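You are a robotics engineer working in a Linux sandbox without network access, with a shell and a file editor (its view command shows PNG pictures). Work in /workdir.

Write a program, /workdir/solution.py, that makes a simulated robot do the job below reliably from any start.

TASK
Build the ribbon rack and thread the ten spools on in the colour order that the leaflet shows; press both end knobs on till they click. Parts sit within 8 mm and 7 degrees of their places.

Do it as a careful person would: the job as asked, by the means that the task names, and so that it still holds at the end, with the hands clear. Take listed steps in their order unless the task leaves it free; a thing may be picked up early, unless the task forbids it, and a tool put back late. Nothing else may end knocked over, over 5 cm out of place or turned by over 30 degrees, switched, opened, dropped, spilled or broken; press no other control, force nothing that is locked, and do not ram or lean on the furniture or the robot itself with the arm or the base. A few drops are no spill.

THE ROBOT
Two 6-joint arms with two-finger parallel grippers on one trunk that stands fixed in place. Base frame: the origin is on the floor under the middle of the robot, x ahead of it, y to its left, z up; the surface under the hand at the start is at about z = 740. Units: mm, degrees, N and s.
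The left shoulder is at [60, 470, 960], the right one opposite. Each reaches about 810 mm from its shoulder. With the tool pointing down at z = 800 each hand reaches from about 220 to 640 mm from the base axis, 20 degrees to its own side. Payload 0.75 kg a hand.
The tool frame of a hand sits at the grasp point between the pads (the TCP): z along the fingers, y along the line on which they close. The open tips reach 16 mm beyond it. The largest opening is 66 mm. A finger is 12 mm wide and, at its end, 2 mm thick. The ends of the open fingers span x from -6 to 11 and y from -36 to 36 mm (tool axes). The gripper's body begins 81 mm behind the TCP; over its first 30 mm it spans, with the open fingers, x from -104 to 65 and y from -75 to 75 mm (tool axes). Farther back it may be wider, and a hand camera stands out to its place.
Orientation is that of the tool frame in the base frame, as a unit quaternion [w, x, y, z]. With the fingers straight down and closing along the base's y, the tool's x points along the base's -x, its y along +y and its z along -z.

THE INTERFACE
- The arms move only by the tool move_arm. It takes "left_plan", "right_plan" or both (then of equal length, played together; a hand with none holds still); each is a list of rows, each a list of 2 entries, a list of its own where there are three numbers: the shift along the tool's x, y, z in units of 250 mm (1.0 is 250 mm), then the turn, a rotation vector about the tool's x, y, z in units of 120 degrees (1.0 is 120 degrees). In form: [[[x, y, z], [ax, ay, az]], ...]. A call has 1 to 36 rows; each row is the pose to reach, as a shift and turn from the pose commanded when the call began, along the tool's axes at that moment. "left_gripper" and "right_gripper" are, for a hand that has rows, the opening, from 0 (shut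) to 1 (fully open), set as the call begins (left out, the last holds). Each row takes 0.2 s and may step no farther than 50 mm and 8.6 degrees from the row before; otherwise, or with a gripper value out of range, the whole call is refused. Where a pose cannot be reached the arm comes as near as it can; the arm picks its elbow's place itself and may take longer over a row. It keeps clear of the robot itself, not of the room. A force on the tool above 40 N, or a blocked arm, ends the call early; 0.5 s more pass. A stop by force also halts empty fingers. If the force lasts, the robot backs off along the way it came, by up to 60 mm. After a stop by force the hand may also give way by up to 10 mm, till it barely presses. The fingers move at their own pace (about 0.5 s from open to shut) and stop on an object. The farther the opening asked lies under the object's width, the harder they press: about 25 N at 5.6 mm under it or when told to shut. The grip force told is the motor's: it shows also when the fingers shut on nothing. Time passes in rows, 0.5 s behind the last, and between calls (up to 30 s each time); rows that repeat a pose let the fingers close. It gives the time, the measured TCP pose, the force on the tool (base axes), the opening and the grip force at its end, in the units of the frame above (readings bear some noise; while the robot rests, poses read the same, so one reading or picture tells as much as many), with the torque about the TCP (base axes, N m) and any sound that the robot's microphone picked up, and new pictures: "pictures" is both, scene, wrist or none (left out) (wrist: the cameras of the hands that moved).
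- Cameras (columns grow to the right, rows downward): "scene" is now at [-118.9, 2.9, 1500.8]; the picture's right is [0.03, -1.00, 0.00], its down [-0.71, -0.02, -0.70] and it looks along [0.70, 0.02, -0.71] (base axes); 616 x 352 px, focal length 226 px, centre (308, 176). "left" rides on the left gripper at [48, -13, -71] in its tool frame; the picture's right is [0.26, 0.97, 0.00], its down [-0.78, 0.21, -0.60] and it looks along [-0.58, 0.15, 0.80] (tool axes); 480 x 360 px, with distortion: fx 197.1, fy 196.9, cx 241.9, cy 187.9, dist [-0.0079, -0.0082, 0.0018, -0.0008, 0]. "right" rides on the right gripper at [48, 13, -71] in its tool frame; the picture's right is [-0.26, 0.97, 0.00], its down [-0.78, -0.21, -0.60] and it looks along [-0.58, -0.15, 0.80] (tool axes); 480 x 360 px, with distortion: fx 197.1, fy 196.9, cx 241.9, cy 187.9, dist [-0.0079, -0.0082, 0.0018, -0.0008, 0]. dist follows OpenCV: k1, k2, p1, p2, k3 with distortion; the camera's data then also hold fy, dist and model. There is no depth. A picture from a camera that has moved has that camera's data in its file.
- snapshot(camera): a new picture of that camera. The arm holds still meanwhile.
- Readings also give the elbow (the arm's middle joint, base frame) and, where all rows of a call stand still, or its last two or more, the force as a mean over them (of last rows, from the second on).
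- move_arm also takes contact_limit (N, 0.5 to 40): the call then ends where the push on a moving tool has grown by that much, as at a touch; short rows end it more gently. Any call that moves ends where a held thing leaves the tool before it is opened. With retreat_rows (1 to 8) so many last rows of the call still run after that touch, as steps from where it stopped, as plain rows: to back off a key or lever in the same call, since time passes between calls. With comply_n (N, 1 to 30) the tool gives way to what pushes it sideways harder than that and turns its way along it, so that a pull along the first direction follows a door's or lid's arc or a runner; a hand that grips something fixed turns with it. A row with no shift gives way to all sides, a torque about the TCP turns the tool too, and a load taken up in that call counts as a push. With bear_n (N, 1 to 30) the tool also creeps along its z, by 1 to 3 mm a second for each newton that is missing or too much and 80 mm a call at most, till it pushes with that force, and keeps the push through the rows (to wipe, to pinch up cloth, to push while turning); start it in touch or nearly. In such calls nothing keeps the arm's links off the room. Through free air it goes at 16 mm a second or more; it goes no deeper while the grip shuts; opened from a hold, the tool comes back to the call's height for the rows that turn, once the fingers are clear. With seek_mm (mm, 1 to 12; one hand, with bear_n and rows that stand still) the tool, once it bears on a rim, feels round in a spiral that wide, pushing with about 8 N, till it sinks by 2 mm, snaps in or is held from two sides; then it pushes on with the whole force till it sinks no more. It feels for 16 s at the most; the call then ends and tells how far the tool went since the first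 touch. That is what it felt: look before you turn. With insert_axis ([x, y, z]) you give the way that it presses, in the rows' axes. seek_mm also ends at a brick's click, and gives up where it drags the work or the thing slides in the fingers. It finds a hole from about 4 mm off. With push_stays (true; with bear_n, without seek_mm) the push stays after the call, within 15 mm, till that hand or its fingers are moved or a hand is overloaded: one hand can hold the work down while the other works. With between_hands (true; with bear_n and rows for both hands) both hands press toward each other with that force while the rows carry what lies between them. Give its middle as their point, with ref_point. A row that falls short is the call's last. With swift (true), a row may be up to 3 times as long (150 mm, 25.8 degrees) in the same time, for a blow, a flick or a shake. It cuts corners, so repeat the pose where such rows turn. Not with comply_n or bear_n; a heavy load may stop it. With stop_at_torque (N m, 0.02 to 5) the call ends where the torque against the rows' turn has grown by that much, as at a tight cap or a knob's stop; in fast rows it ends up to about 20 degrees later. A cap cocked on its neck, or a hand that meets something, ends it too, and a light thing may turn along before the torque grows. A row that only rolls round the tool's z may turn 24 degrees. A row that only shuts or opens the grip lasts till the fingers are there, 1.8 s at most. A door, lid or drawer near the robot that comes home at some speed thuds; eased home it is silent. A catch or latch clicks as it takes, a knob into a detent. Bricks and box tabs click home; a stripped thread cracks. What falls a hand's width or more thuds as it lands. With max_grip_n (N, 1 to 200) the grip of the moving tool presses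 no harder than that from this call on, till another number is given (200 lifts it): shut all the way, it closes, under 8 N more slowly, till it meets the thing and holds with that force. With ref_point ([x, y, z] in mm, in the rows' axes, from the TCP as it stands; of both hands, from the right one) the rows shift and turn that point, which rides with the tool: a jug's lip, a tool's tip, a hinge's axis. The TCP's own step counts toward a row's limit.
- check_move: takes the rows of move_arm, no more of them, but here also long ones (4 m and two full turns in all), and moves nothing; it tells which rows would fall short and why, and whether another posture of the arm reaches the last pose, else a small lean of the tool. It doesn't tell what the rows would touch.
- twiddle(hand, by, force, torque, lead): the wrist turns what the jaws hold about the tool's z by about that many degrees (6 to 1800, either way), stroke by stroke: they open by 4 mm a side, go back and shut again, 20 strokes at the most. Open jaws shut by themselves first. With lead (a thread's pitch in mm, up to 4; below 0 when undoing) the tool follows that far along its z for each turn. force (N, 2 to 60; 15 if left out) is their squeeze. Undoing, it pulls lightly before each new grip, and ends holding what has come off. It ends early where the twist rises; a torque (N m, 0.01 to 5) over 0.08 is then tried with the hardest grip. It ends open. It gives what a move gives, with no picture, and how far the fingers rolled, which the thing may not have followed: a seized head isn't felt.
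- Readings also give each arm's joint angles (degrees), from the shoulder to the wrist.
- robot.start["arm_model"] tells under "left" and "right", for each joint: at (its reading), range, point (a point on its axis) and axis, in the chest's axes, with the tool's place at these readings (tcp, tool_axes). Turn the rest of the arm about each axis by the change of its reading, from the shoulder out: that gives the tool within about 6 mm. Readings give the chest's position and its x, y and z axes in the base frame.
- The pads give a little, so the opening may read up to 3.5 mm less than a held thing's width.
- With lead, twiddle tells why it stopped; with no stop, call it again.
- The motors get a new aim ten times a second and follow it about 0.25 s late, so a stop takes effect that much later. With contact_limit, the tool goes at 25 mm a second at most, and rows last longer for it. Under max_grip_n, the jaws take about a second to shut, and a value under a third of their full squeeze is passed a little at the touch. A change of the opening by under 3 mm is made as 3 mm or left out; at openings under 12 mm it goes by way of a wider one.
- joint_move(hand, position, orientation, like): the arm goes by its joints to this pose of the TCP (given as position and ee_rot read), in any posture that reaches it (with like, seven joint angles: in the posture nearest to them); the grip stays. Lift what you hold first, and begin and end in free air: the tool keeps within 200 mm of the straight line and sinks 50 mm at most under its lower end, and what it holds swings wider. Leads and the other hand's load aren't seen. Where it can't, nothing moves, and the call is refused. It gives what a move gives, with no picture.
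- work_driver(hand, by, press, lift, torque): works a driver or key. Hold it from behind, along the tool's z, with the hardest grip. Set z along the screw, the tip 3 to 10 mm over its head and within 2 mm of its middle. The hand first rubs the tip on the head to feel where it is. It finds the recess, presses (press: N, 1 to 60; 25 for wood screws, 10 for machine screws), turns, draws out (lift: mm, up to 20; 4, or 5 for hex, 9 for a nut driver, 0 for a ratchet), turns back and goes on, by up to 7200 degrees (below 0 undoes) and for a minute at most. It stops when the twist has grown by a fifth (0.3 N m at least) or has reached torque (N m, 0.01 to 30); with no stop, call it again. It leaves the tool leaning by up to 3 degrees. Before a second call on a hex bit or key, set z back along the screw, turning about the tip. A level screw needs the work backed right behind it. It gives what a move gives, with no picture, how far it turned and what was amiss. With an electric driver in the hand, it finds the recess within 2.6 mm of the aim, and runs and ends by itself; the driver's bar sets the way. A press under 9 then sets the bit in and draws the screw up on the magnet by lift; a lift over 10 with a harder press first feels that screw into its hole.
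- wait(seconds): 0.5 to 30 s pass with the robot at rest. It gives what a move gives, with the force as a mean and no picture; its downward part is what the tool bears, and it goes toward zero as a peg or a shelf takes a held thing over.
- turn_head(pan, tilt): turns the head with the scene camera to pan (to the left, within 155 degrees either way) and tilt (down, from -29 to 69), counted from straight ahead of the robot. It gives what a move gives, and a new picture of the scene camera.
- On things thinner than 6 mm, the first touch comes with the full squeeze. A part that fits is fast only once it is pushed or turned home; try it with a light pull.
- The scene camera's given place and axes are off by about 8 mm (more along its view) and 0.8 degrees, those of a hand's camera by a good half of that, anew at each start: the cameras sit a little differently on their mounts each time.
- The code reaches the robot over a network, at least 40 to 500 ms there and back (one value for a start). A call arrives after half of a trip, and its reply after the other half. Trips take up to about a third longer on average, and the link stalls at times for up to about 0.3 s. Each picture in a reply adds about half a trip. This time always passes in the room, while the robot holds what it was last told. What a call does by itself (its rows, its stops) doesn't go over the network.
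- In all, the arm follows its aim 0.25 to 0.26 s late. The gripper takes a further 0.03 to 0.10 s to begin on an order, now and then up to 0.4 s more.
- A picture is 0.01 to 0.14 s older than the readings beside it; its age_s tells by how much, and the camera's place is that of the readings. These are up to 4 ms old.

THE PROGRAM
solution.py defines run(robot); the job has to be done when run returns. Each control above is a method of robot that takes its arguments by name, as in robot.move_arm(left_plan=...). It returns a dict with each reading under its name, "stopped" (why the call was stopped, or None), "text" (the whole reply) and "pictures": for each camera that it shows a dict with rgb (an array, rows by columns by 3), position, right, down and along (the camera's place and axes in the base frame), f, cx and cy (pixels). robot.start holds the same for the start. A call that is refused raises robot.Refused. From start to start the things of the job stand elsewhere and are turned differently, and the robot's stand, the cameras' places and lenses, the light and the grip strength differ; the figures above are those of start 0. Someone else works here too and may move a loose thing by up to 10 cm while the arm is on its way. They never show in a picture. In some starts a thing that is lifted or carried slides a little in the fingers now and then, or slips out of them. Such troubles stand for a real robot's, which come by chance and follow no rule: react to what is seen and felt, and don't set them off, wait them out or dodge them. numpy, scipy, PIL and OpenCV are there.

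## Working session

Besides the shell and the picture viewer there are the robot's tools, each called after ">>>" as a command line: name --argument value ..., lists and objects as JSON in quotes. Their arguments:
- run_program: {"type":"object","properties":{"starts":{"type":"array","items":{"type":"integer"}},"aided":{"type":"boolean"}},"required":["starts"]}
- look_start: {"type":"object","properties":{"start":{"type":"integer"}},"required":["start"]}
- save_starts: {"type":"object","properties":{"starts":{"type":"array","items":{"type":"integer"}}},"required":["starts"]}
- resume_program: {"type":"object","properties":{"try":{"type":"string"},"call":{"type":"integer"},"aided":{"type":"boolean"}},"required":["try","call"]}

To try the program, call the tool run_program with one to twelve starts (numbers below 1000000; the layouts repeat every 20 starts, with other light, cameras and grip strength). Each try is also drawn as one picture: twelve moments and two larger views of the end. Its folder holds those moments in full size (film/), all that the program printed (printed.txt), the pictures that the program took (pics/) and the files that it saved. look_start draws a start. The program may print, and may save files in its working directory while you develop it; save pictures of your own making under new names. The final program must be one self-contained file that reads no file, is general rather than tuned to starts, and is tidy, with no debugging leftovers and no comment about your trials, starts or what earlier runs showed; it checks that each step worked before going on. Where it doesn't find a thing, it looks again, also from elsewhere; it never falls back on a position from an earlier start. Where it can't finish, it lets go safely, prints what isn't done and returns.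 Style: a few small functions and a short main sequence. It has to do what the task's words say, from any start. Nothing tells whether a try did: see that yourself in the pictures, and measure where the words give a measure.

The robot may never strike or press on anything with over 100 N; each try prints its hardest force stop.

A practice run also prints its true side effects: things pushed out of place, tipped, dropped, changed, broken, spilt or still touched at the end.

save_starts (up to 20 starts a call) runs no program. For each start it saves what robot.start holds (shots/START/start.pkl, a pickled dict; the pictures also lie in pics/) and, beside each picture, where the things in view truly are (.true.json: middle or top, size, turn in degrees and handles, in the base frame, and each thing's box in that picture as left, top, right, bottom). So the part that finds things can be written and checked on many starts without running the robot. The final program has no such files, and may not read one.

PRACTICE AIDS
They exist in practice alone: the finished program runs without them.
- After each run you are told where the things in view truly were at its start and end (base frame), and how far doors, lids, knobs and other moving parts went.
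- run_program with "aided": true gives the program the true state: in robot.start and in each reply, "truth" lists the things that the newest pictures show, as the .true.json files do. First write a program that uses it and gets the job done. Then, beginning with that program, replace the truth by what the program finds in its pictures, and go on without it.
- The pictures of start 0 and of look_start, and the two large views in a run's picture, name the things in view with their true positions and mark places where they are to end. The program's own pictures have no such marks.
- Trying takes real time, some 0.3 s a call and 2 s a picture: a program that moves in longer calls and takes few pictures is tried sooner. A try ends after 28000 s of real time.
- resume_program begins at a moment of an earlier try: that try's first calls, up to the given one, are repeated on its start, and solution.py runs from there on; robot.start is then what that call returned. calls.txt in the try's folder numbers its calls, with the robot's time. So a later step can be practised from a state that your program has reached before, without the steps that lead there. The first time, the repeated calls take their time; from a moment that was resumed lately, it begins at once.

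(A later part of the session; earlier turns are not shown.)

```bash
cd /workdir && sed -n 1760,2240p main.py
```

```text
    rim, across = seat.error()[0], sideways(seat.direction())[1::2]
    for k in range(7):
        shift = seat.play * (.35 + k / 10) * np.array([np.cos(1.25 * k), np.sin(1.25 * k)]) @ across
        advance(arm, seat, rim - 6, shift)
        if seat.error()[0] < rim - 3.3:
            return shift


def creep(arm, seat, end):
    """Moves the held part past the mouth of its way in short steps. Tells whether it got in."""
    shift, start = 0 * X, seat.depth + 5
    for short in np.linspace(start, end, round((start - end) / max(seat.play, 2.7)) + 1):
        if short < seat.error()[0] and not advance(arm, seat, short, shift):
            shift = feel(arm, seat)
            if shift is None:
                return False
    return True


def lead_in(bench, arm, seat):
    """Aims the held part at the mouth of its way and leads it in a little. Tells whether it is in."""
    deep = min(12, .6 * seat.depth)
    for clear in (13, 8):
        advance(arm, seat, seat.depth + clear, look=True)
        bench.look(arm)
    entered = creep(arm, seat, seat.depth - deep)
    bench.touched()
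    if entered:
        bench.belief.loosen(seat.part, SLIP / 4, axes=arm.tool.pose)
        bench.look(arm)
    return entered and seat.error()[0] < seat.depth - deep / 2


def back_out(bench, arm, seat):
    advance(arm, seat, seat.depth + 25, look=True)
    bench.look(arm)


def enter(bench, seat, end):
    """Leads a part into its way, by an arm that can take it on until it is `end` mm short of its seat.
    After a miss it backs out and aims anew. Returns the arm."""
    for _ in range(3):
        arm = bring(bench, seat.part, seat.goals(end))
        if seat.part is bench.upright:  # it hides the slot from the hand that holds it
            witness(bench, arm)
        if lead_in(bench, arm, seat):
            return arm
        back_out(bench, arm, seat)
        witness(bench, arm)
    raise Failure(f"the {seat.part.name} does not go in")


def feed(arm, start, stroke, mouth, step=11):
    """Moves the tool from a pose by a stroke, in short steps. Where it catches, it backs off and tries
    again, tilted a little about the mouth of the way. Returns how much of the stroke is left."""
    way, distance = unit(stroke), norm(stroke)
    done = (arm.tool.pose - start)[:3, 3] @ way
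    for side in np.vstack([1.2 * sideways(way), 2.6 * sideways(way)[1:]]):
        tilt = pose(mouth, np.cross(side, way)) @ pose(-mouth)
        gain = stride = 0
        while done < distance - 2.5 and gain >= stride / 2:
            stride = min(step, distance - done)
            arm.follow(arm.line(tilt @ pose((done + stride) * way) @ start, 4), free=False)
            gain = (arm.tool.pose - start)[:3, 3] @ way - done
            done += gain
        if done > distance - 4:
            break
        done -= 3
        arm.follow(arm.line(pose(done * way) @ start, 2), free=False)
    return distance - done


def insert(bench, arm, seat, end):
    """Leads the held part on along its way until it is `end` mm short of its seat."""
    short = seat.error()[0]
    feed(arm, tool_for(arm, seat.aim(short)), (short - end) * seat.direction(), seat.mouth())
    bench.touched()


def withdraw(bench, arm, seat, reason):
    """Takes the held part out of its way again."""
    bench.belief.loosen(seat.part, SLIP, axes=arm.tool.pose)
    back_out(bench, arm, seat)
    raise Failure(f"the {seat.part.name} {reason}")


def deposit(bench, arm, seat, short=None):
    """Eases off, and notes that the held part now rests in its way, where it is or so far short of its seat."""
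    arm.relax()
    T = seat.pose(seat.error()[0] if short is None else short)
    bench.belief.attach(seat.part, seat.parent)
    bench.belief.put(seat.part, T, spread(1, 1))


def borne(arm, slack):
    """Lowers the held part and tells whether it came to rest on something, within some slack."""
    start = arm.tool.pose
    arm.follow(arm.line(pose(-(slack + 10) * Z) @ start, 3), free=False)
    sunk = start[2, 3] - arm.tool.pose[2, 3]
    arm.follow(arm.line(pose(-slack / 2 * Z) @ start, 3), free=False)
    return sunk < slack + 6.5


# ---------------------------------------------------------------- pushing

@functools.cache
def pokes():
    """Tool poses in which the shut fingertips touch the origin from the side of +y, and their costs."""
    turns = combinations(range(0, 360, 10), (0, 15, 30, 40, 50, 60), range(0, 360, 30))
    poses = turned(Y, turns[:, 0]) @ turned(X, 90 + turns[:, 1]) @ turned(Z, turns[:, 2])
    tips = combinations(FINGER[0][1], (-2, 2), [TIP])
    weights = np.exp(-placed(poses, tips)[..., 1])
    return poses @ pose(-weights @ tips / weights.sum(1, keepdims=True)), (turns[:, 1] / 60) ** 2


class Poke:
    """A push of the shut fingertips on the end of a part, which lies `end` mm along its y and may give way by
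    a stroke. At first the hand only looks at the part. Within a with-block, the fingertips are at that end."""

    def __init__(self, bench, arm, part, end, stroke):
        self.bench, self.arm, self.part, self.outward = bench, arm, part, np.sign(end) * Y
        poses, cost = pokes()
        poses = pose(end * Y, 180 * (end < 0) * Z) @ poses
        cost = cost + leaning_cost(part.pose @ poses)
        for out, hover, opening in ((0, 0, 0), (-stroke, 0, 0), (15, 0, 0), (15, 45, OPEN)):
            good = np.isfinite(cost)
            tools = part.pose @ pose(out * self.outward) @ poses[good] @ back(hover)
            cost[good] += bench.cost(arm, tools, opening, [arm.other.tool] + [part] * (not hover))
        self.touch = poses[best(cost)]
        inspect(bench, arm, part, pose(15 * self.outward) @ self.touch @ back(45))

    def tool(self, out):
        """The tool's pose with the fingertips so far off the end."""
        return self.part.pose @ pose(out * self.outward) @ self.touch

    def __enter__(self):
        self.arm.send([self.arm.command] * 2, opening=0)
        self.bench.slide(self.arm, self.tool(15))
        self.bench.slide(self.arm, self.tool(4), 4)
        self.arm.settle(2)

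    def __exit__(self, *trouble):
        self.bench.touched()
        self.arm.follow(self.arm.line(self.tool(15), 5), free=False)
        self.bench.slide(self.arm, self.tool(15) @ back(45))
        self.arm.send([self.arm.command] * 2, opening=OPEN, look=True)
        self.bench.look(self.arm)


@functools.cache
def clamps():
    """Tool poses on a rod in which the fingers hold its head, and their costs."""
    turns = combinations(range(0, 360, 10), range(0, 61, 5), (90, 270))
    poses = turned(Y, turns[:, 0]) @ turned(X, 90 + turns[:, 1]) @ turned(Z, turns[:, 2])
    return pose((HEAD_LENGTH - 9) * Y) @ poses @ back(TIP - 7), (turns[:, 1] / 60) ** 2


@contextlib.contextmanager
def backed(bench, rod):
    """For a while, the left hand holds a rod by its head and keeps that against the upright."""
    arm, hover, (holds, cost) = bench.left, 40, clamps()
    for mm, opening in ((0, KNOB_WIDTH + SPARE), (hover, OPEN)):
        cost = cost + bench.cost(arm, rod.pose @ holds @ back(mm), opening, [arm.other.tool])
    hold = holds[best(cost + leaning_cost(rod.pose @ holds))]
    inspect(bench, arm, rod, hold @ back(hover))
    shut_on(bench, arm, rod, hold, KNOB_WIDTH)
    try:
        arm.press(-4 * rod.pose[:3, 1], rod.along(HEAD_LENGTH))
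        hang(bench, rod, 0, 1)
        bench.belief.loosen(rod.hole, spread(0, (.3, 0, .3)))
        bench.touched()
        yield
    finally:
        arm.relax()
        hang(bench, rod, 1, 2)
        let_go(bench, arm, hover)
        bench.look(arm)


def squeeze(bench, rod):
    """Both hands push toward each other along a rod in short, ever firmer pushes, until there is a click."""
    way = rod.pose[:3, 1]
    forces = np.minimum.outer((12, 17, 22, 27, 31, 31), 6.2 * np.array([1, 2, 3, 4, 5, 5, 4, 3, 2, 1, 0]))
    for left, right in zip(bench.left.pushes(-way, forces), bench.right.pushes(way, forces)):
        together({bench.left: left, bench.right: right})
        if bench.right.clicked:
            break
    rod.closed, rod.squeezes = bench.right.clicked, rod.squeezes + 1
    hang(bench, rod, 1, 2)
    bench.touched()


# ---------------------------------------------------------------- the steps of the leaflet

def fit_upright(bench):
    """It is aimed a little beyond the slot's middle, since a sinking arm draws in."""
    seat = Seat(bench.upright, bench.base, X + SLOT_FLOOR * Z, -Z, 0, BASE_TOP - SLOT_FLOOR, 2)
    arm = enter(bench, seat, 0)
    if seat.error()[2] < 4:  # else it has caught on the rim and turned in the fingers
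        insert(bench, arm, seat, 0)
        arm.press(6 * seat.direction(), bench.upright.middle())
    if seat.error()[0] > 4:
        withdraw(bench, arm, seat, "jams in the slot")
    deposit(bench, arm, seat)
    let_go(bench, arm)
    bench.confirm(bench.upright)
    if seat.error()[0] > 3 or seat.error()[2] > 3.5:
        raise Failure("the upright is not down in its slot")


def hang(bench, rod, out, doubt, front=-np.inf):
    """Notes that a rod has slid, with its spools, until its head is about `out` mm from the upright.
    Something may have pushed the spools back as far as `front`, counted along the rod from its tip."""
    way, rod.parent = max(out, 0) - rod.sticking_out(), rod.hole
    bench.belief.put(rod, rod.hole.pose @ pose((UPRIGHT_HALF + max(out, 0)) * Y), spread((.01, doubt, .01), .001))
    bench.belief.loosen(rod.hole, spread(0, (.15, 0, .2)))
    front += rod.local[1, 3] - ROD_LENGTH
    for k, spool in reversed(list(enumerate(spool for spool in rod.spools if spool.parent is rod.hole))):
        limit = -UPRIGHT_HALF - (k + .5) * SPOOL_WIDTH
        y = min(max(spool.local[1, 3] + way, front + SPOOL_WIDTH / 2), limit)
        slide = 1.5 + min(doubt, limit - y) / 2
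        bench.belief.put(spool, rod.hole.pose @ pose((0, y, -SPOOL_PLAY)), spread((.3, slide, .2), (2, .1, 2)))
        front = y + SPOOL_WIDTH / 2


def push_home(bench, rod):
    """Pushes a rod in until its head meets the upright. The rods slide freely, so this is done more than once."""
    arm = bench.left
    if arm.held:
        hand_over(bench, arm, [])
    bench.park(arm.other)
    bench.belief.loosen(rod, spread(3 * Y, 0))
    poke = Poke(bench, arm, rod, HEAD_LENGTH, rod.sticking_out())
    if rod.sticking_out() > 1:
        with poke:
            start = poke.tool(4)
            hang(bench, rod, 0, 0)
            left = feed(arm, start, (poke.tool(0) - start)[:3, 3], rod.along(-60))
            arm.press(-3 * rod.pose[:3, 1], rod.along(HEAD_LENGTH))
            arm.relax()
            hang(bench, rod, left - 2, 1.5)
    if rod.sticking_out() > 3:
        raise Failure(f"the {rod.name} does not go all the way in")


def fit_rod(bench, rod):
    if not rod.rides_on(bench.upright):
        seat = Seat(rod, bench.upright, rod.hole.local[:3, 3] + UPRIGHT_HALF * Y, -Y, ROD_LENGTH, ROD_LENGTH, 2.7)
        arm = enter(bench, seat, 72)
        insert(bench, arm, seat, 72)
        if seat.error()[0] > ROD_LENGTH - 25:
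            withdraw(bench, arm, seat, "catches in its hole")
        deposit(bench, arm, seat)
        let_go(bench, arm)
        bench.confirm(rod)
    push_home(bench, rod)


def threaded_depth(bench, arm, seat, rods):
    """Looks at some rods, since one that was missed has been pushed back.
    Returns how far the held part is on the rod that it is on the least."""
    for rod in rods:
        hang(bench, rod, rod.sticking_out() + 2, 7, seat.depth - seat.error()[0] - 4)
    if arm is bench.right:
        bench.view(bench.left, np.mean([rod.along(HEAD_LENGTH + 3) for rod in rods], axis=0), 200, [], 35)
        bench.park(bench.left)
    bench.look(arm)
    lead = seat.part.pose @ inv(seat.stance()) @ (*seat.lead, 1)
    return min((inv(rod.pose) @ lead)[1] + ROD_LENGTH for rod in rods)


def thread(bench, seat, rods, slack, least=None):
    """Threads a part on the ends of rods and feels that they bear it. Where a `least` depth is given,
    that is checked in a picture too. Returns the arm, which is yet to let go."""
    arm, deep = enter(bench, seat, 0), min(seat.depth, 18)
    for depth in (deep, deep - 6):  # drawing back leaves behind a rod that was only pushed along
        advance(arm, seat, seat.depth - depth)
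    if borne(arm, slack):
        insert(bench, arm, seat, 0)
        if threaded_depth(bench, arm, seat, rods) > least if least else seat.depth - seat.error()[0] > 20:
            deposit(bench, arm, seat)
            return arm
    for rod in rods:
        hang(bench, rod, max(rod.sticking_out(), deep / 2), deep / 2)
    withdraw(bench, arm, seat, "missed the rod")


def fit_spool(bench, rod, spool):
    if spool.parent is not rod.hole:
        if rod.sticking_out() > 5:
            push_home(bench, rod)
        half = SPOOL_WIDTH / 2
        deep, shallow = (Seat(spool, rod, (depth - half - ROD_LENGTH) * Y, Y, half, depth, 5) for depth in (40, 28))
        easy = any(placing_costs(bench, arm, spool, deep.goals()).min() < 2 for arm in bench.arms)
        arm = thread(bench, deep if easy else shallow, [rod], SPOOL_PLAY)
        bench.belief.attach(spool, rod.hole)
        hang(bench, rod, rod.sticking_out() + .7, 2)
        let_go(bench, arm)
    bench.confirm(spool)


def fit_tie(bench):
    if bench.tie.parent is not bench.upright:
        for rod in bench.rods:
            push_home(bench, rod)
        tips = placed(inv(bench.upright.pose), [rod.along(-ROD_LENGTH) for rod in bench.rods]).mean(0)
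        depth = KNOB_BORE + 2 * TIE_HALF + 1
        place = tips + (depth - TIE_HALF) * Y
        seat = Seat(bench.tie, bench.upright, place, Y, TIE_HALF, depth, 3.5, leans=(0, -6, 6, -12, 12))
        arm = thread(bench, seat, bench.rods, 1.8, 11)
        bench.belief.put(bench.tie, pose(-1.8 * Z) @ bench.tie.pose, spread(1, 1.5))
        let_go(bench, arm)
    bench.confirm(bench.tie)


def press_on(bench, rod):
    """One hand backs the rod while the other leads the knob on, a little high, since a rod's tip gives way
    upward only. Then both press. A knob that has not clicked may fall, so it is let go only as a last resort."""
    depth = KNOB_BORE + 1
    seat = Seat(rod.knob, rod, (0, depth - KNOB_HALF - ROD_LENGTH, .7), Y, KNOB_HALF, depth, 3.5)
    for _ in range(3):
        arm = bring(bench, rod.knob, seat.goals(4))
        with backed(bench, rod):
            arm.clicked = False
            threaded = lead_in(bench, arm, seat) and borne(arm, 1.5)
            if threaded:
                insert(bench, arm, seat, 4)
                squeeze(bench, rod)
                if rod.closed or rod.squeezes > 2:
                    deposit(bench, arm, seat, 0 if rod.closed else 2)
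                    return let_go(bench, arm)
            bench.belief.loosen(rod.knob, SLIP / 2, axes=arm.tool.pose)
            back_out(bench, arm, seat)
        witness(bench, arm)
        if threaded:  # it has slid back in the fingers and needs a new grip
            put_down(bench, arm)
            raise Failure(f"the {rod.knob.name} does not click")
    raise Failure(f"the {rod.knob.name} does not go on its rod")


def poke_on(bench, rod):
    """Presses a knob on by its end, where it can't slide in the fingers."""
    arm = bench.right
    with backed(bench, rod):
        poke, arm.clicked = Poke(bench, arm, rod.knob, -KNOB_HALF, 2), False
        with poke:
            arm.follow(arm.line(poke.tool(-1), 2), free=False)
            squeeze(bench, rod)
            bench.belief.loosen(rod.knob, spread(2 * Y, 0))
    if not rod.closed:
        raise Failure(f"the {rod.knob.name} does not click")


def fit_knob(bench, rod):
    if rod.knob.parent is not rod:
        push_home(bench, rod)
        press_on(bench, rod)
    bench.confirm(rod.knob)
    if not rod.closed:
        push_home(bench, rod)
        poke_on(bench, rod)


# ---------------------------------------------------------------- the job

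TROUBLES = Failure, ArithmeticError, LookupError, ValueError


def survey(bench):
    """Finds the kit and calibrates both arms on it."""
    for arm in bench.arms:
        arm.synchronise()
        arm.follow(arm.glide([PARKED]))
    bench.find_kit()
    for arm, spots in ((bench.right, [(-90, -200), (-20, -270), (-100, -230)]),
                       (bench.left, [(-60, -20), (-90, 130), (30, 140), (-20, 170)])):
        bench.park(arm.other)
        bench.pictures, lines = [], []
        for spot in spots:
            fit = bench.view(arm, bench.at(*spot, 10), 310, lines, room=90)
        if bench.kit not in fit.present:
            raise Failure("the kit is not to be seen")


def look_over(bench):
    """Looks at the rack from two sides and makes sure of each part that does not show as it should."""
    middle, lines = (bench.base.pose @ (0, -60, 70, 1))[:3], []
    arm = bench.nearer(middle)
    bench.park(arm.other)
    fits = [bench.view(arm, middle, 260, lines, room=50) for _ in range(2)]
    for part in bench.parts:
        seen, missed = (any(part in parts for parts in sets) for sets in zip(*[(f.present, f.absent) for f in fits]))
        if part.rides_on(bench.base) and missed and not seen:
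            bench.confirm(part)


def finish(bench):
    for rod in bench.rods:
        push_home(bench, rod)
    look_over(bench)


def recover(bench, afresh):
    """After a failure: notes what has left the fingers, and takes both hands out of the way.
    To start afresh, a held part is laid down."""
    for arm in bench.arms:
        if arm.dropped:
            bench.belief.attach(arm.dropped, bench.kit)
            bench.lose(arm.dropped)
            arm.dropped = None
        arm.relax()
        bench.back_off(arm)
        if arm.held and afresh:
            put_down(bench, arm)
    bench.touched()


def leaflet(bench):
    """The steps in their order: each one's name, its function and that function's arguments."""
    far, near = bench.rods
    steps = [("kit found", survey), ("upright", fit_upright)] + [(rod.name, fit_rod, rod) for rod in bench.rods]
    for pair in zip(near.spools, far.spools):
        steps += [(spool.name, fit_spool, rod, spool) for rod, spool in zip((near, far), pair)]
    steps += [("tie bar", fit_tie)] + [(rod.knob.name, fit_knob, rod) for rod in bench.rods]
    return steps + [("last check", finish)]


def still_open(bench):
    return [step for step in leaflet(bench) if step[0] not in bench.done]


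def attempt(bench, failures):
    """Does the first step that is open, after finding whatever has gone astray."""
    if failures:
        recover(bench, afresh=failures % 2 == 0)
    if "kit found" in bench.done:
        for arm in bench.arms:
            if arm.adrift:
                bench.park(arm)
        for part in bench.parts:
            if not part.shapes:
                bench.find(part)
        if failures % 2:
            look_over(bench)
    name, step, *arguments = still_open(bench)[0]
    step(bench, *arguments)
    bench.done.add(name)


def clear_hands(bench):
    for _ in range(3):
        try:
            recover(bench, afresh=True)
            for arm in bench.arms:
                bench.park(arm)
            return
        except TROUBLES as trouble:
            print(f"The hands are not clear yet: {trouble}.")


def run(robot):
    bench, in_a_row, in_all = Bench(robot), 0, 0
    while still_open(bench) and in_a_row < 8 and in_all < 30:
        try:
            attempt(bench, in_a_row)
            in_a_row = 0
        except TROUBLES as trouble:
            print(f"Trouble: {trouble}.")
            in_a_row, in_all = in_a_row + 1, in_all + 1
    clear_hands(bench)
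    left = ", ".join(step[0] for step in still_open(bench))
    print(f"Not done: {left}." if left else "The rack is built.")
```

```bash
cd /workdir && cp main.py solution.py && cp main.py main_056b.py && python -m pyflakes solution.py 2>&1 | head; timeout 400 python mock.py 0 0 3 2>&1 | tail -8
```

```text
python3.13: No module named pyflakes
0 upright L:w42,z[0.0.-1.] st0.0 viewR:257[0.40.7-0.6] (1s)
0 far rod L:w11,z[0.3-0.-1.] viewR:190[0.0.4-0.9] st0.1 (3s)
0 near rod L:w11,z[-0.-0.-1.] viewR:190[-0.0.5-0.9] st0.1 (3s)
0 red spool R:w47,z[-0.0.3-1.] st0.1 (2s)
0 calls 136
```

>>> run_program --starts '[7000,7002,7003,7004,7006,7008,7010,7012,7014,7015,7018,7019]'

```text
start 7000: the program ran to its end; ended at 1450 s after 613 calls; force stops 0; side effects: none; picture: runs/056_start7000/film.png
truly, at the start (base frame, mm): white upright middle [480.0, 251.0, 797.0], turned -90.0 degrees; headed rod middle [342.0, 104.0, 767.0], turned 0.0 degrees; blue ribbon spool middle [471.0, -105.0, 772.0], turned 0.0 degrees; purple ribbon spool middle [388.0, -161.0, 772.0], turned 0.0 degrees; pink ribbon spool middle [554.0, -105.0, 772.0], turned 0.0 degrees; grey ribbon spool middle [388.0, -49.0, 772.0], turned 0.0 degrees; black ribbon spool middle [305.0, -105.0, 772.0], turned 0.0 degrees; headed rod middle [286.0, 104.0, 767.0], turned 0.0 degrees; red ribbon spool middle [554.0, -161.0, 772.0], turned 0.0 degrees; orange ribbon spool middle [305.0, -49.0, 772.0], turned 0.0 degrees; yellow ribbon spool middle [471.0, -161.0, 772.0], turned 0.0 degrees; green ribbon spool middle [305.0, -161.0, 772.0], turned 0.0 degrees; teal ribbon spool middle [388.0, -105.0, 772.0], turned 0.0 degrees; white tie bar middle [400.0, 340.0, 765.0], turned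 35.0 degrees; brown end knob middle [325.0, 330.0, 761.0], turned 0.0 degrees; brown end knob middle [325.0, 267.0, 761.0], turned 0.0 degrees
truly, at the end (base frame, mm): white upright middle [475.0, 156.0, 805.0], turned -90.0 degrees; headed rod middle [519.0, 102.0, 823.0], turned 166.0 degrees; blue ribbon spool middle [518.0, 120.0, 821.0], turned 7.0 degrees; purple ribbon spool middle [519.0, 100.0, 820.0], turned 2.0 degrees; pink ribbon spool middle [519.0, 80.0, 819.0], turned 2.0 degrees; grey ribbon spool middle [519.0, 60.0, 819.0], turned 4.0 degrees; black ribbon spool middle [519.0, 40.0, 818.0], turned 34.0 degrees; headed rod middle [432.0, 102.0, 823.0], turned 13.0 degrees; red ribbon spool middle [432.0, 120.0, 821.0], turned 1.0 degrees; orange ribbon spool middle [432.0, 100.0, 820.0], turned 8.0 degrees; yellow ribbon spool middle [432.0, 80.0, 819.0], turned 8.0 degrees; green ribbon spool middle [432.0, 60.0, 819.0], turned 172.0 degrees; teal ribbon spool middle [432.0, 40.0, 818.0], turned 8.0 degrees; white tie bar middle [476.0, 26.0, 819.0], turned -90.0 degrees; brown end knob middle [432.0, 11.0, 820.0], turned -173.0 degrees; brown end knob middle [519.0, 11.0, 820.0], turned -177.0 degrees
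The rack is built.

start 7002: the program ran to its end; ended at 1263 s after 562 calls; force stops 0; side effects: none; picture: runs/056_start7002/film.png
truly, at the start (base frame, mm): white upright middle [433.0, 353.0, 797.0], turned -94.0 degrees; headed rod middle [342.0, 154.0, 767.0], turned 0.0 degrees; blue ribbon spool middle [471.0, -55.0, 772.0], turned 0.0 degrees; purple ribbon spool middle [388.0, -111.0, 772.0], turned 0.0 degrees; pink ribbon spool middle [554.0, -55.0, 772.0], turned 0.0 degrees; grey ribbon spool middle [388.0, 1.0, 772.0], turned 0.0 degrees; black ribbon spool middle [305.0, -55.0, 772.0], turned 0.0 degrees; headed rod middle [286.0, 154.0, 767.0], turned 0.0 degrees; red ribbon spool middle [554.0, -111.0, 772.0], turned 0.0 degrees; orange ribbon spool middle [305.0, 1.0, 772.0], turned 0.0 degrees; yellow ribbon spool middle [471.0, -111.0, 772.0], turned 0.0 degrees; green ribbon spool middle [305.0, -111.0, 772.0], turned 0.0 degrees; teal ribbon spool middle [388.0, -55.0, 772.0], turned 0.0 degrees; white tie bar middle [551.0, 408.0, 765.0], turned -99.0 degrees; brown end knob middle [325.0, 380.0, 761.0], turned 0.0 degrees; brown end knob middle [325.0, 317.0, 761.0], turned 0.0 degrees
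truly, at the end (base frame, mm): white upright middle [474.0, 205.0, 805.0], turned -90.0 degrees; headed rod middle [517.0, 151.0, 823.0], turned 176.0 degrees; blue ribbon spool middle [517.0, 173.0, 821.0], turned 4.0 degrees; purple ribbon spool middle [516.0, 153.0, 820.0], turned 8.0 degrees; pink ribbon spool middle [516.0, 133.0, 819.0], turned 2.0 degrees; grey ribbon spool middle [517.0, 113.0, 819.0], turned 3.0 degrees; black ribbon spool middle [517.0, 93.0, 818.0], turned 2.0 degrees; headed rod middle [431.0, 151.0, 823.0], turned 13.0 degrees; red ribbon spool middle [431.0, 173.0, 821.0], turned 4.0 degrees; orange ribbon spool middle [431.0, 153.0, 820.0], turned 98.0 degrees; yellow ribbon spool middle [431.0, 133.0, 819.0], turned 1.0 degrees; green ribbon spool middle [430.0, 113.0, 819.0], turned 8.0 degrees; teal ribbon spool middle [430.0, 93.0, 818.0], turned 7.0 degrees; white tie bar middle [474.0, 79.0, 819.0], turned -90.0 degrees; brown end knob middle [431.0, 60.0, 820.0], turned -176.0 degrees; brown end knob middle [517.0, 60.0, 820.0], turned -178.0 degrees
The rack is built.

start 7003: the program ran to its end; ended at 1337 s after 561 calls; force stops 0; side effects: none; picture: runs/056_start7003/film.png
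truly, at the start (base frame, mm): white upright middle [419.0, 251.0, 797.0], turned -151.0 degrees; headed rod middle [342.0, 54.0, 767.0], turned 0.0 degrees; blue ribbon spool middle [471.0, -155.0, 772.0], turned 0.0 degrees; purple ribbon spool middle [388.0, -211.0, 772.0], turned 0.0 degrees; pink ribbon spool middle [554.0, -155.0, 772.0], turned 0.0 degrees; grey ribbon spool middle [388.0, -99.0, 772.0], turned 0.0 degrees; black ribbon spool middle [305.0, -155.0, 772.0], turned 0.0 degrees; headed rod middle [286.0, 54.0, 767.0], turned 0.0 degrees; red ribbon spool middle [554.0, -211.0, 772.0], turned 0.0 degrees; orange ribbon spool middle [305.0, -99.0, 772.0], turned 0.0 degrees; yellow ribbon spool middle [471.0, -211.0, 772.0], turned 0.0 degrees; green ribbon spool middle [305.0, -211.0, 772.0], turned 0.0 degrees; teal ribbon spool middle [388.0, -155.0, 772.0], turned 0.0 degrees; white tie bar middle [579.0, 219.0, 765.0], turned -168.0 degrees; brown end knob middle [325.0, 280.0, 761.0], turned 0.0 degrees; brown end knob middle [325.0, 217.0, 761.0], turned 0.0 degrees
truly, at the end (base frame, mm): white upright middle [476.0, 105.0, 805.0], turned 90.0 degrees; headed rod middle [519.0, 52.0, 823.0], turned 167.0 degrees; blue ribbon spool middle [519.0, 70.0, 821.0], turned 3.0 degrees; purple ribbon spool middle [519.0, 50.0, 820.0], turned 3.0 degrees; pink ribbon spool middle [519.0, 30.0, 819.0], turned 8.0 degrees; grey ribbon spool middle [518.0, 10.0, 819.0], turned 4.0 degrees; black ribbon spool middle [518.0, -10.0, 818.0], turned 2.0 degrees; headed rod middle [432.0, 52.0, 823.0], turned 12.0 degrees; red ribbon spool middle [432.0, 70.0, 821.0], turned 8.0 degrees; orange ribbon spool middle [432.0, 50.0, 820.0], turned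 172.0 degrees; yellow ribbon spool middle [431.0, 30.0, 819.0], turned 178.0 degrees; green ribbon spool middle [432.0, 10.0, 819.0], turned 172.0 degrees; teal ribbon spool middle [431.0, -10.0, 818.0], turned 4.0 degrees; white tie bar middle [475.0, -24.0, 819.0], turned -90.0 degrees; brown end knob middle [431.0, -39.0, 820.0], turned -169.0 degrees; brown end knob middle [518.0, -39.0, 820.0], turned -177.0 degrees
The rack is built.

start 7004: the program ran to its end; ended at 1858 s after 729 calls; force stops 1, the hardest at 40 N; side effects: none; picture: runs/056_start7004/film.png
truly, at the start (base frame, mm): white upright middle [480.0, 201.0, 797.0], turned -90.0 degrees; headed rod middle [342.0, 54.0, 767.0], turned 0.0 degrees; blue ribbon spool middle [471.0, -155.0, 772.0], turned 0.0 degrees; purple ribbon spool middle [388.0, -211.0, 772.0], turned 0.0 degrees; pink ribbon spool middle [554.0, -155.0, 772.0], turned 0.0 degrees; grey ribbon spool middle [388.0, -99.0, 772.0], turned 0.0 degrees; black ribbon spool middle [305.0, -155.0, 772.0], turned 0.0 degrees; headed rod middle [286.0, 54.0, 767.0], turned 0.0 degrees; red ribbon spool middle [554.0, -211.0, 772.0], turned 0.0 degrees; orange ribbon spool middle [305.0, -99.0, 772.0], turned 0.0 degrees; yellow ribbon spool middle [471.0, -211.0, 772.0], turned 0.0 degrees; green ribbon spool middle [305.0, -211.0, 772.0], turned 0.0 degrees; teal ribbon spool middle [388.0, -155.0, 772.0], turned 0.0 degrees; white tie bar middle [420.0, 314.0, 765.0], turned -105.0 degrees; brown end knob middle [325.0, 280.0, 761.0], turned 0.0 degrees; brown end knob middle [325.0, 217.0, 761.0], turned 0.0 degrees
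truly, at the end (base frame, mm): white upright middle [476.0, 104.0, 805.0], turned -90.0 degrees; headed rod middle [519.0, 50.0, 823.0], turned 166.0 degrees; blue ribbon spool middle [519.0, 72.0, 821.0], turned 3.0 degrees; purple ribbon spool middle [518.0, 52.0, 820.0], turned 7.0 degrees; pink ribbon spool middle [518.0, 32.0, 819.0], turned 3.0 degrees; grey ribbon spool middle [518.0, 12.0, 819.0], turned 2.0 degrees; black ribbon spool middle [518.0, -8.0, 818.0], turned 50.0 degrees; headed rod middle [432.0, 51.0, 823.0], turned 13.0 degrees; red ribbon spool middle [432.0, 69.0, 821.0], turned 1.0 degrees; orange ribbon spool middle [433.0, 49.0, 820.0], turned 8.0 degrees; yellow ribbon spool middle [432.0, 29.0, 819.0], turned 3.0 degrees; green ribbon spool middle [432.0, 9.0, 819.0], turned 172.0 degrees; teal ribbon spool middle [432.0, -11.0, 818.0], turned 8.0 degrees; white tie bar middle [475.0, -26.0, 819.0], turned 90.0 degrees; brown end knob middle [431.0, -40.0, 820.0], turned -172.0 degrees; brown end knob middle [518.0, -41.0, 820.0], turned -175.0 degrees
Trouble: the far knob does not click.
Trouble: the far knob does not click.
The rack is built.

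start 7006: the program ran to its end; ended at 1459 s after 657 calls; force stops 0; side effects: none; picture: runs/056_start7006/film.png
truly, at the start (base frame, mm): white upright middle [530.0, 351.0, 797.0], turned -90.0 degrees; headed rod middle [392.0, 204.0, 767.0], turned 0.0 degrees; blue ribbon spool middle [521.0, -5.0, 772.0], turned 0.0 degrees; purple ribbon spool middle [438.0, -61.0, 772.0], turned 0.0 degrees; pink ribbon spool middle [604.0, -5.0, 772.0], turned 0.0 degrees; grey ribbon spool middle [438.0, 51.0, 772.0], turned 0.0 degrees; black ribbon spool middle [355.0, -5.0, 772.0], turned 0.0 degrees; headed rod middle [336.0, 204.0, 767.0], turned 0.0 degrees; red ribbon spool middle [604.0, -61.0, 772.0], turned 0.0 degrees; orange ribbon spool middle [355.0, 51.0, 772.0], turned 0.0 degrees; yellow ribbon spool middle [521.0, -61.0, 772.0], turned 0.0 degrees; green ribbon spool middle [355.0, -61.0, 772.0], turned 0.0 degrees; teal ribbon spool middle [438.0, -5.0, 772.0], turned 0.0 degrees; white tie bar middle [590.0, 435.0, 765.0], turned 124.0 degrees; brown end knob middle [375.0, 430.0, 761.0], turned 0.0 degrees; brown end knob middle [375.0, 367.0, 761.0], turned 0.0 degrees
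truly, at the end (base frame, mm): white upright middle [519.0, 248.0, 805.0], turned -89.0 degrees; blue ribbon spool middle [563.0, 213.0, 821.0], turned 54.0 degrees; purple ribbon spool middle [563.0, 193.0, 820.0], turned 9.0 degrees; pink ribbon spool middle [563.0, 173.0, 819.0], turned 79.0 degrees; grey ribbon spool middle [564.0, 153.0, 819.0], turned 9.0 degrees; black ribbon spool middle [564.0, 133.0, 818.0], turned 5.0 degrees; red ribbon spool middle [476.0, 213.0, 821.0], turned 2.0 degrees; orange ribbon spool middle [477.0, 193.0, 821.0], turned 51.0 degrees; yellow ribbon spool middle [477.0, 173.0, 820.0], turned 8.0 degrees; green ribbon spool middle [477.0, 153.0, 819.0], turned 8.0 degrees; teal ribbon spool middle [476.0, 133.0, 818.0], turned 8.0 degrees; white tie bar middle [520.0, 118.0, 819.0], turned 91.0 degrees; brown end knob middle [477.0, 103.0, 820.0], turned -179.0 degrees; brown end knob middle [564.0, 104.0, 820.0], turned -179.0 degrees; large thumb nut middle [360.0, 540.0, 757.0], turned -90.0 degrees; large thumb nut middle [360.0, 598.0, 757.0], turned -90.0 degrees
Trouble: the upright jams in the slot.
The rack is built.

start 7008: the program ran to its end; ended at 1347 s after 592 calls; force stops 0; side effects: none; picture: runs/056_start7008/film.png
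truly, at the start (base frame, mm): white upright middle [480.0, 251.0, 797.0], turned -90.0 degrees; headed rod middle [342.0, 104.0, 767.0], turned 0.0 degrees; blue ribbon spool middle [471.0, -105.0, 772.0], turned 0.0 degrees; purple ribbon spool middle [388.0, -161.0, 772.0], turned 0.0 degrees; pink ribbon spool middle [554.0, -105.0, 772.0], turned 0.0 degrees; grey ribbon spool middle [388.0, -49.0, 772.0], turned 0.0 degrees; black ribbon spool middle [305.0, -105.0, 772.0], turned 0.0 degrees; headed rod middle [286.0, 104.0, 767.0], turned 0.0 degrees; red ribbon spool middle [554.0, -161.0, 772.0], turned 0.0 degrees; orange ribbon spool middle [305.0, -49.0, 772.0], turned 0.0 degrees; yellow ribbon spool middle [471.0, -161.0, 772.0], turned 0.0 degrees; green ribbon spool middle [305.0, -161.0, 772.0], turned 0.0 degrees; teal ribbon spool middle [388.0, -105.0, 772.0], turned 0.0 degrees; white tie bar middle [372.0, 310.0, 765.0], turned -14.0 degrees; brown end knob middle [325.0, 330.0, 761.0], turned 0.0 degrees; brown end knob middle [325.0, 267.0, 761.0], turned 0.0 degrees
truly, at the end (base frame, mm): white upright middle [475.0, 156.0, 805.0], turned -90.0 degrees; headed rod middle [518.0, 102.0, 823.0], turned 166.0 degrees; blue ribbon spool middle [517.0, 124.0, 821.0], turned 2.0 degrees; purple ribbon spool middle [517.0, 104.0, 820.0], turned 7.0 degrees; pink ribbon spool middle [517.0, 84.0, 819.0], turned 3.0 degrees; grey ribbon spool middle [517.0, 64.0, 819.0], turned 3.0 degrees; black ribbon spool middle [516.0, 44.0, 818.0], turned 135.0 degrees; headed rod middle [431.0, 102.0, 823.0], turned 11.0 degrees; red ribbon spool middle [432.0, 122.0, 821.0], turned 171.0 degrees; orange ribbon spool middle [431.0, 102.0, 820.0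], turned -3.0 degrees; yellow ribbon spool middle [430.0, 82.0, 819.0], turned 171.0 degrees; green ribbon spool middle [430.0, 62.0, 819.0], turned 6.0 degrees; teal ribbon spool middle [430.0, 42.0, 818.0], turned 170.0 degrees; white tie bar middle [473.0, 28.0, 819.0], turned -89.0 degrees; brown end knob middle [430.0, 11.0, 820.0], turned -174.0 degrees; brown end knob middle [516.0, 11.0, 820.0], turned -177.0 degrees
The rack is built.

start 7010: the program ran to its end; ended at 1343 s after 624 calls; force stops 0; side effects: none; picture: runs/056_start7010/film.png
truly, at the start (base frame, mm): white upright middle [432.0, 326.0, 797.0], turned 2.0 degrees; headed rod middle [392.0, 104.0, 767.0], turned 0.0 degrees; blue ribbon spool middle [521.0, -105.0, 772.0], turned 0.0 degrees; purple ribbon spool middle [438.0, -161.0, 772.0], turned 0.0 degrees; pink ribbon spool middle [604.0, -105.0, 772.0], turned 0.0 degrees; grey ribbon spool middle [438.0, -49.0, 772.0], turned 0.0 degrees; black ribbon spool middle [355.0, -105.0, 772.0], turned 0.0 degrees; headed rod middle [336.0, 104.0, 767.0], turned 0.0 degrees; red ribbon spool middle [604.0, -161.0, 772.0], turned 0.0 degrees; orange ribbon spool middle [355.0, -49.0, 772.0], turned 0.0 degrees; yellow ribbon spool middle [521.0, -161.0, 772.0], turned 0.0 degrees; green ribbon spool middle [355.0, -161.0, 772.0], turned 0.0 degrees; teal ribbon spool middle [438.0, -105.0, 772.0], turned 0.0 degrees; white tie bar middle [608.0, 285.0, 765.0], turned 5.0 degrees; brown end knob middle [375.0, 330.0, 761.0], turned 0.0 degrees; brown end knob middle [375.0, 267.0, 761.0], turned 0.0 degrees
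truly, at the end (base frame, mm): white upright middle [524.0, 155.0, 805.0], turned 90.0 degrees; headed rod middle [566.0, 102.0, 823.0], turned 13.0 degrees; blue ribbon spool middle [566.0, 120.0, 821.0], turned 3.0 degrees; purple ribbon spool middle [566.0, 100.0, 820.0], turned 3.0 degrees; pink ribbon spool middle [566.0, 80.0, 819.0], turned 3.0 degrees; grey ribbon spool middle [566.0, 60.0, 819.0], turned 3.0 degrees; black ribbon spool middle [566.0, 40.0, 818.0], turned 8.0 degrees; headed rod middle [480.0, 101.0, 823.0], turned 12.0 degrees; red ribbon spool middle [481.0, 120.0, 821.0], turned 0.0 degrees; orange ribbon spool middle [481.0, 99.0, 820.0], turned -1.0 degrees; yellow ribbon spool middle [480.0, 79.0, 819.0], turned -8.0 degrees; green ribbon spool middle [480.0, 59.0, 819.0], turned 4.0 degrees; teal ribbon spool middle [480.0, 39.0, 818.0], turned 3.0 degrees; white tie bar middle [523.0, 25.0, 819.0], turned 90.0 degrees; brown end knob middle [480.0, 11.0, 820.0], turned -178.0 degrees; brown end knob middle [566.0, 11.0, 820.0], turned -178.0 degrees
The rack is built.

start 7012: the program ran to its end; ended at 1322 s after 606 calls; force stops 0; side effects: none; picture: runs/056_start7012/film.png
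truly, at the start (base frame, mm): white upright middle [474.0, 241.0, 797.0], turned 38.0 degrees; headed rod middle [392.0, 54.0, 767.0], turned 0.0 degrees; blue ribbon spool middle [521.0, -155.0, 772.0], turned 0.0 degrees; purple ribbon spool middle [438.0, -211.0, 772.0], turned 0.0 degrees; pink ribbon spool middle [604.0, -155.0, 772.0], turned 0.0 degrees; grey ribbon spool middle [438.0, -99.0, 772.0], turned 0.0 degrees; black ribbon spool middle [355.0, -155.0, 772.0], turned 0.0 degrees; headed rod middle [336.0, 54.0, 767.0], turned 0.0 degrees; red ribbon spool middle [604.0, -211.0, 772.0], turned 0.0 degrees; orange ribbon spool middle [355.0, -99.0, 772.0], turned 0.0 degrees; yellow ribbon spool middle [521.0, -211.0, 772.0], turned 0.0 degrees; green ribbon spool middle [355.0, -211.0, 772.0], turned 0.0 degrees; teal ribbon spool middle [438.0, -155.0, 772.0], turned 0.0 degrees; white tie bar middle [634.0, 248.0, 765.0], turned -168.0 degrees; brown end knob middle [375.0, 280.0, 761.0], turned 0.0 degrees; brown end knob middle [375.0, 217.0, 761.0], turned 0.0 degrees
truly, at the end (base frame, mm): white upright middle [525.0, 106.0, 805.0], turned 90.0 degrees; headed rod middle [569.0, 52.0, 823.0], turned 14.0 degrees; blue ribbon spool middle [569.0, 71.0, 821.0], turned 9.0 degrees; purple ribbon spool middle [569.0, 51.0, 820.0], turned 61.0 degrees; pink ribbon spool middle [568.0, 31.0, 819.0], turned 5.0 degrees; grey ribbon spool middle [569.0, 11.0, 819.0], turned 4.0 degrees; black ribbon spool middle [569.0, -9.0, 818.0], turned 4.0 degrees; headed rod middle [482.0, 52.0, 823.0], turned 13.0 degrees; red ribbon spool middle [482.0, 70.0, 821.0], turned 4.0 degrees; orange ribbon spool middle [481.0, 50.0, 820.0], turned 8.0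 degrees; yellow ribbon spool middle [481.0, 30.0, 819.0], turned 172.0 degrees; green ribbon spool middle [481.0, 10.0, 819.0], turned 177.0 degrees; teal ribbon spool middle [481.0, -10.0, 818.0], turned 117.0 degrees; white tie bar middle [525.0, -24.0, 819.0], turned 90.0 degrees; brown end knob middle [481.0, -39.0, 820.0], turned -178.0 degrees; brown end knob middle [569.0, -39.0, 820.0], turned -178.0 degrees
The rack is built.

start 7014: the program ran to its end; ended at 1326 s after 592 calls; force stops 0; side effects: none; picture: runs/056_start7014/film.png
truly, at the start (base frame, mm): white upright middle [580.0, 201.0, 797.0], turned -90.0 degrees; headed rod middle [442.0, 54.0, 767.0], turned 0.0 degrees; blue ribbon spool middle [571.0, -155.0, 772.0], turned 0.0 degrees; purple ribbon spool middle [488.0, -211.0, 772.0], turned 0.0 degrees; pink ribbon spool middle [654.0, -155.0, 772.0], turned 0.0 degrees; grey ribbon spool middle [488.0, -99.0, 772.0], turned 0.0 degrees; black ribbon spool middle [405.0, -155.0, 772.0], turned 0.0 degrees; headed rod middle [386.0, 54.0, 767.0], turned 0.0 degrees; red ribbon spool middle [654.0, -211.0, 772.0], turned 0.0 degrees; orange ribbon spool middle [405.0, -99.0, 772.0], turned 0.0 degrees; yellow ribbon spool middle [571.0, -211.0, 772.0], turned 0.0 degrees; green ribbon spool middle [405.0, -211.0, 772.0], turned 0.0 degrees; teal ribbon spool middle [488.0, -155.0, 772.0], turned 0.0 degrees; white tie bar middle [568.0, 337.0, 756.0], turned 93.0 degrees; brown end knob middle [425.0, 280.0, 761.0], turned 0.0 degrees; brown end knob middle [425.0, 217.0, 761.0], turned 0.0 degrees
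truly, at the end (base frame, mm): white upright middle [574.0, 106.0, 805.0], turned -90.0 degrees; headed rod middle [618.0, 52.0, 823.0], turned 14.0 degrees; blue ribbon spool middle [617.0, 71.0, 821.0], turned 2.0 degrees; purple ribbon spool middle [618.0, 51.0, 820.0], turned 2.0 degrees; pink ribbon spool middle [618.0, 31.0, 819.0], turned 4.0 degrees; grey ribbon spool middle [618.0, 11.0, 819.0], turned 2.0 degrees; black ribbon spool middle [617.0, -9.0, 818.0], turned 3.0 degrees; headed rod middle [531.0, 52.0, 823.0], turned 14.0 degrees; red ribbon spool middle [531.0, 70.0, 821.0], turned 8.0 degrees; orange ribbon spool middle [531.0, 50.0, 820.0], turned 4.0 degrees; yellow ribbon spool middle [531.0, 30.0, 819.0], turned 2.0 degrees; green ribbon spool middle [530.0, 10.0, 819.0], turned 170.0 degrees; teal ribbon spool middle [531.0, -10.0, 818.0], turned 2.0 degrees; white tie bar middle [575.0, -24.0, 819.0], turned -90.0 degrees; brown end knob middle [531.0, -39.0, 820.0], turned -177.0 degrees; brown end knob middle [618.0, -39.0, 820.0], turned -177.0 degrees
The rack is built.

start 7015: the program ran to its end; ended at 1529 s after 661 calls; force stops 0; side effects: none; picture: runs/056_start7015/film.png
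truly, at the start (base frame, mm): white upright middle [480.0, 351.0, 797.0], turned -90.0 degrees; headed rod middle [342.0, 204.0, 767.0], turned 0.0 degrees; blue ribbon spool middle [471.0, -5.0, 772.0], turned 0.0 degrees; purple ribbon spool middle [388.0, -61.0, 772.0], turned 0.0 degrees; pink ribbon spool middle [554.0, -5.0, 772.0], turned 0.0 degrees; grey ribbon spool middle [388.0, 51.0, 772.0], turned 0.0 degrees; black ribbon spool middle [305.0, -5.0, 772.0], turned 0.0 degrees; headed rod middle [286.0, 204.0, 767.0], turned 0.0 degrees; red ribbon spool middle [554.0, -61.0, 772.0], turned 0.0 degrees; orange ribbon spool middle [305.0, 51.0, 772.0], turned 0.0 degrees; yellow ribbon spool middle [471.0, -61.0, 772.0], turned 0.0 degrees; green ribbon spool middle [305.0, -61.0, 772.0], turned 0.0 degrees; teal ribbon spool middle [388.0, -5.0, 772.0], turned 0.0 degrees; white tie bar middle [448.0, 493.0, 753.0], turned 104.0 degrees; brown end knob middle [325.0, 430.0, 761.0], turned 0.0 degrees; brown end knob middle [325.0, 367.0, 761.0], turned 0.0 degrees
truly, at the end (base frame, mm): white upright middle [475.0, 255.0, 805.0], turned -90.0 degrees; blue ribbon spool middle [517.0, 220.0, 821.0], turned 8.0 degrees; purple ribbon spool middle [518.0, 200.0, 820.0], turned 36.0 degrees; pink ribbon spool middle [517.0, 180.0, 819.0], turned 8.0 degrees; grey ribbon spool middle [516.0, 160.0, 819.0], turned 2.0 degrees; black ribbon spool middle [516.0, 140.0, 818.0], turned 7.0 degrees; headed rod middle [431.0, 202.0, 823.0], turned 13.0 degrees; red ribbon spool middle [431.0, 220.0, 821.0], turned 4.0 degrees; orange ribbon spool middle [431.0, 200.0, 820.0], turned 37.0 degrees; yellow ribbon spool middle [431.0, 180.0, 819.0], turned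 1.0 degrees; green ribbon spool middle [431.0, 160.0, 819.0], turned 3.0 degrees; teal ribbon spool middle [430.0, 140.0, 818.0], turned 8.0 degrees; white tie bar middle [474.0, 126.0, 819.0], turned -90.0 degrees; brown end knob middle [430.0, 111.0, 820.0], turned -179.0 degrees; brown end knob middle [517.0, 111.0, 820.0], turned -178.0 degrees; large thumb nut middle [310.0, 539.0, 757.0], turned -90.0 degrees
Trouble: no hand reaches there.
Trouble: no hand reaches there.
Trouble: the tie bar slipped out of the fingers.
The rack is built.

start 7018: the program ran to its end; ended at 1540 s after 640 calls; force stops 0; side effects: none; picture: runs/056_start7018/film.png
truly, at the start (base frame, mm): white upright middle [520.0, 261.0, 797.0], turned 88.0 degrees; headed rod middle [392.0, 104.0, 767.0], turned 0.0 degrees; blue ribbon spool middle [521.0, -105.0, 772.0], turned 0.0 degrees; purple ribbon spool middle [438.0, -161.0, 772.0], turned 0.0 degrees; pink ribbon spool middle [604.0, -105.0, 772.0], turned 0.0 degrees; grey ribbon spool middle [438.0, -49.0, 772.0], turned 0.0 degrees; black ribbon spool middle [355.0, -105.0, 772.0], turned 0.0 degrees; headed rod middle [336.0, 104.0, 767.0], turned 0.0 degrees; red ribbon spool middle [604.0, -161.0, 772.0], turned 0.0 degrees; orange ribbon spool middle [355.0, -49.0, 772.0], turned 0.0 degrees; yellow ribbon spool middle [521.0, -161.0, 772.0], turned 0.0 degrees; green ribbon spool middle [355.0, -161.0, 772.0], turned 0.0 degrees; teal ribbon spool middle [438.0, -105.0, 772.0], turned 0.0 degrees; white tie bar middle [650.0, 349.0, 765.0], turned 113.0 degrees; brown end knob middle [375.0, 330.0, 761.0], turned 0.0 degrees; brown end knob middle [375.0, 267.0, 761.0], turned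 0.0 degrees
truly, at the end (base frame, mm): white upright middle [527.0, 155.0, 805.0], turned -90.0 degrees; headed rod middle [569.0, 101.0, 823.0], turned 166.0 degrees; blue ribbon spool middle [569.0, 120.0, 821.0], turned 2.0 degrees; purple ribbon spool middle [569.0, 100.0, 820.0], turned 2.0 degrees; pink ribbon spool middle [569.0, 80.0, 819.0], turned 3.0 degrees; grey ribbon spool middle [569.0, 60.0, 819.0], turned 2.0 degrees; black ribbon spool middle [569.0, 40.0, 818.0], turned 2.0 degrees; headed rod middle [483.0, 102.0, 823.0], turned 12.0 degrees; red ribbon spool middle [483.0, 120.0, 821.0], turned 7.0 degrees; orange ribbon spool middle [482.0, 100.0, 820.0], turned 7.0 degrees; yellow ribbon spool middle [482.0, 80.0, 819.0], turned 7.0 degrees; green ribbon spool middle [482.0, 60.0, 818.0], turned 1.0 degrees; teal ribbon spool middle [482.0, 40.0, 818.0], turned 0.0 degrees; white tie bar middle [525.0, 25.0, 819.0], turned 90.0 degrees; brown end knob middle [481.0, 11.0, 820.0], turned -179.0 degrees; brown end knob middle [569.0, 11.0, 820.0], turned -179.0 degrees
Trouble: the upright jams in the slot.
The rack is built.

start 7019: the program ran to its end; ended at 1264 s after 561 calls; force stops 0; side effects: none; picture: runs/056_start7019/film.png
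truly, at the start (base frame, mm): white upright middle [514.0, 196.0, 797.0], turned -105.0 degrees; headed rod middle [342.0, 54.0, 767.0], turned 0.0 degrees; blue ribbon spool middle [471.0, -155.0, 772.0], turned 0.0 degrees; purple ribbon spool middle [388.0, -211.0, 772.0], turned 0.0 degrees; pink ribbon spool middle [554.0, -155.0, 772.0], turned 0.0 degrees; grey ribbon spool middle [388.0, -99.0, 772.0], turned 0.0 degrees; black ribbon spool middle [305.0, -155.0, 772.0], turned 0.0 degrees; headed rod middle [286.0, 54.0, 767.0], turned 0.0 degrees; red ribbon spool middle [554.0, -211.0, 772.0], turned 0.0 degrees; orange ribbon spool middle [305.0, -99.0, 772.0], turned 0.0 degrees; yellow ribbon spool middle [471.0, -211.0, 772.0], turned 0.0 degrees; green ribbon spool middle [305.0, -211.0, 772.0], turned 0.0 degrees; teal ribbon spool middle [388.0, -155.0, 772.0], turned 0.0 degrees; white tie bar middle [608.0, 325.0, 756.0], turned -97.0 degrees; brown end knob middle [325.0, 280.0, 761.0], turned 0.0 degrees; brown end knob middle [325.0, 217.0, 761.0], turned 0.0 degrees
truly, at the end (base frame, mm): white upright middle [475.0, 106.0, 805.0], turned 90.0 degrees; blue ribbon spool middle [517.0, 71.0, 821.0], turned 8.0 degrees; purple ribbon spool middle [517.0, 51.0, 820.0], turned 8.0 degrees; pink ribbon spool middle [517.0, 31.0, 819.0], turned 2.0 degrees; grey ribbon spool middle [517.0, 11.0, 819.0], turned 6.0 degrees; black ribbon spool middle [517.0, -9.0, 818.0], turned 168.0 degrees; headed rod middle [431.0, 52.0, 823.0], turned 13.0 degrees; red ribbon spool middle [431.0, 70.0, 821.0], turned 107.0 degrees; orange ribbon spool middle [431.0, 50.0, 820.0], turned 87.0 degrees; yellow ribbon spool middle [432.0, 30.0, 819.0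], turned 172.0 degrees; green ribbon spool middle [431.0, 10.0, 819.0], turned 172.0 degrees; teal ribbon spool middle [431.0, -10.0, 818.0], turned 172.0 degrees; white tie bar middle [474.0, -24.0, 819.0], turned -90.0 degrees; brown end knob middle [431.0, -39.0, 820.0], turned -170.0 degrees; brown end knob middle [517.0, -38.0, 820.0], turned -177.0 degrees; black rubber roller middle [403.0, 451.0, 765.0], turned 0.0 degrees
The rack is built.
```

```bash
cd /workdir && cmp solution.py main_056b.py && ls runs/056_start7004 && for s in 7000 7002 7003 7004 7006 7008 7010 7012 7014 7015 7018 7019; do echo "== $s: $(cat runs/056_start$s/printed.txt | tr '\n' ' ')"; grep -n -i -E "snap|click|thud|crack|stopped|force" runs/056_start$s/calls.txt | cut -c1-200 | head -8; done; head -5 runs/056_start7004/calls.txt | cut -c1-300
```

```text
calls.txt
film
film.png
pics
printed.txt
solution.py
== 7000: The rack is built. 
== 7002: The rack is built. 
== 7003: The rack is built. 
== 7004: Trouble: the far knob does not click. Trouble: the far knob does not click. The rack is built. 
== 7006: Trouble: the upright jams in the slot. The rack is built. 
== 7008: The rack is built. 
== 7010: The rack is built. 
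== 7012: The rack is built. 
== 7014: The rack is built. 
== 7015: Trouble: no hand reaches there. Trouble: no hand reaches there. Trouble: the tie bar slipped out of the fingers. The rack is built. 
== 7018: Trouble: the upright jams in the slot. The rack is built. 
== 7019: The rack is built. 
1 1.1 s joint_move
2 6.0 s move_arm
3 7.0 s joint_move
4 11.6 s move_arm
5 13.1 s turn_head
```

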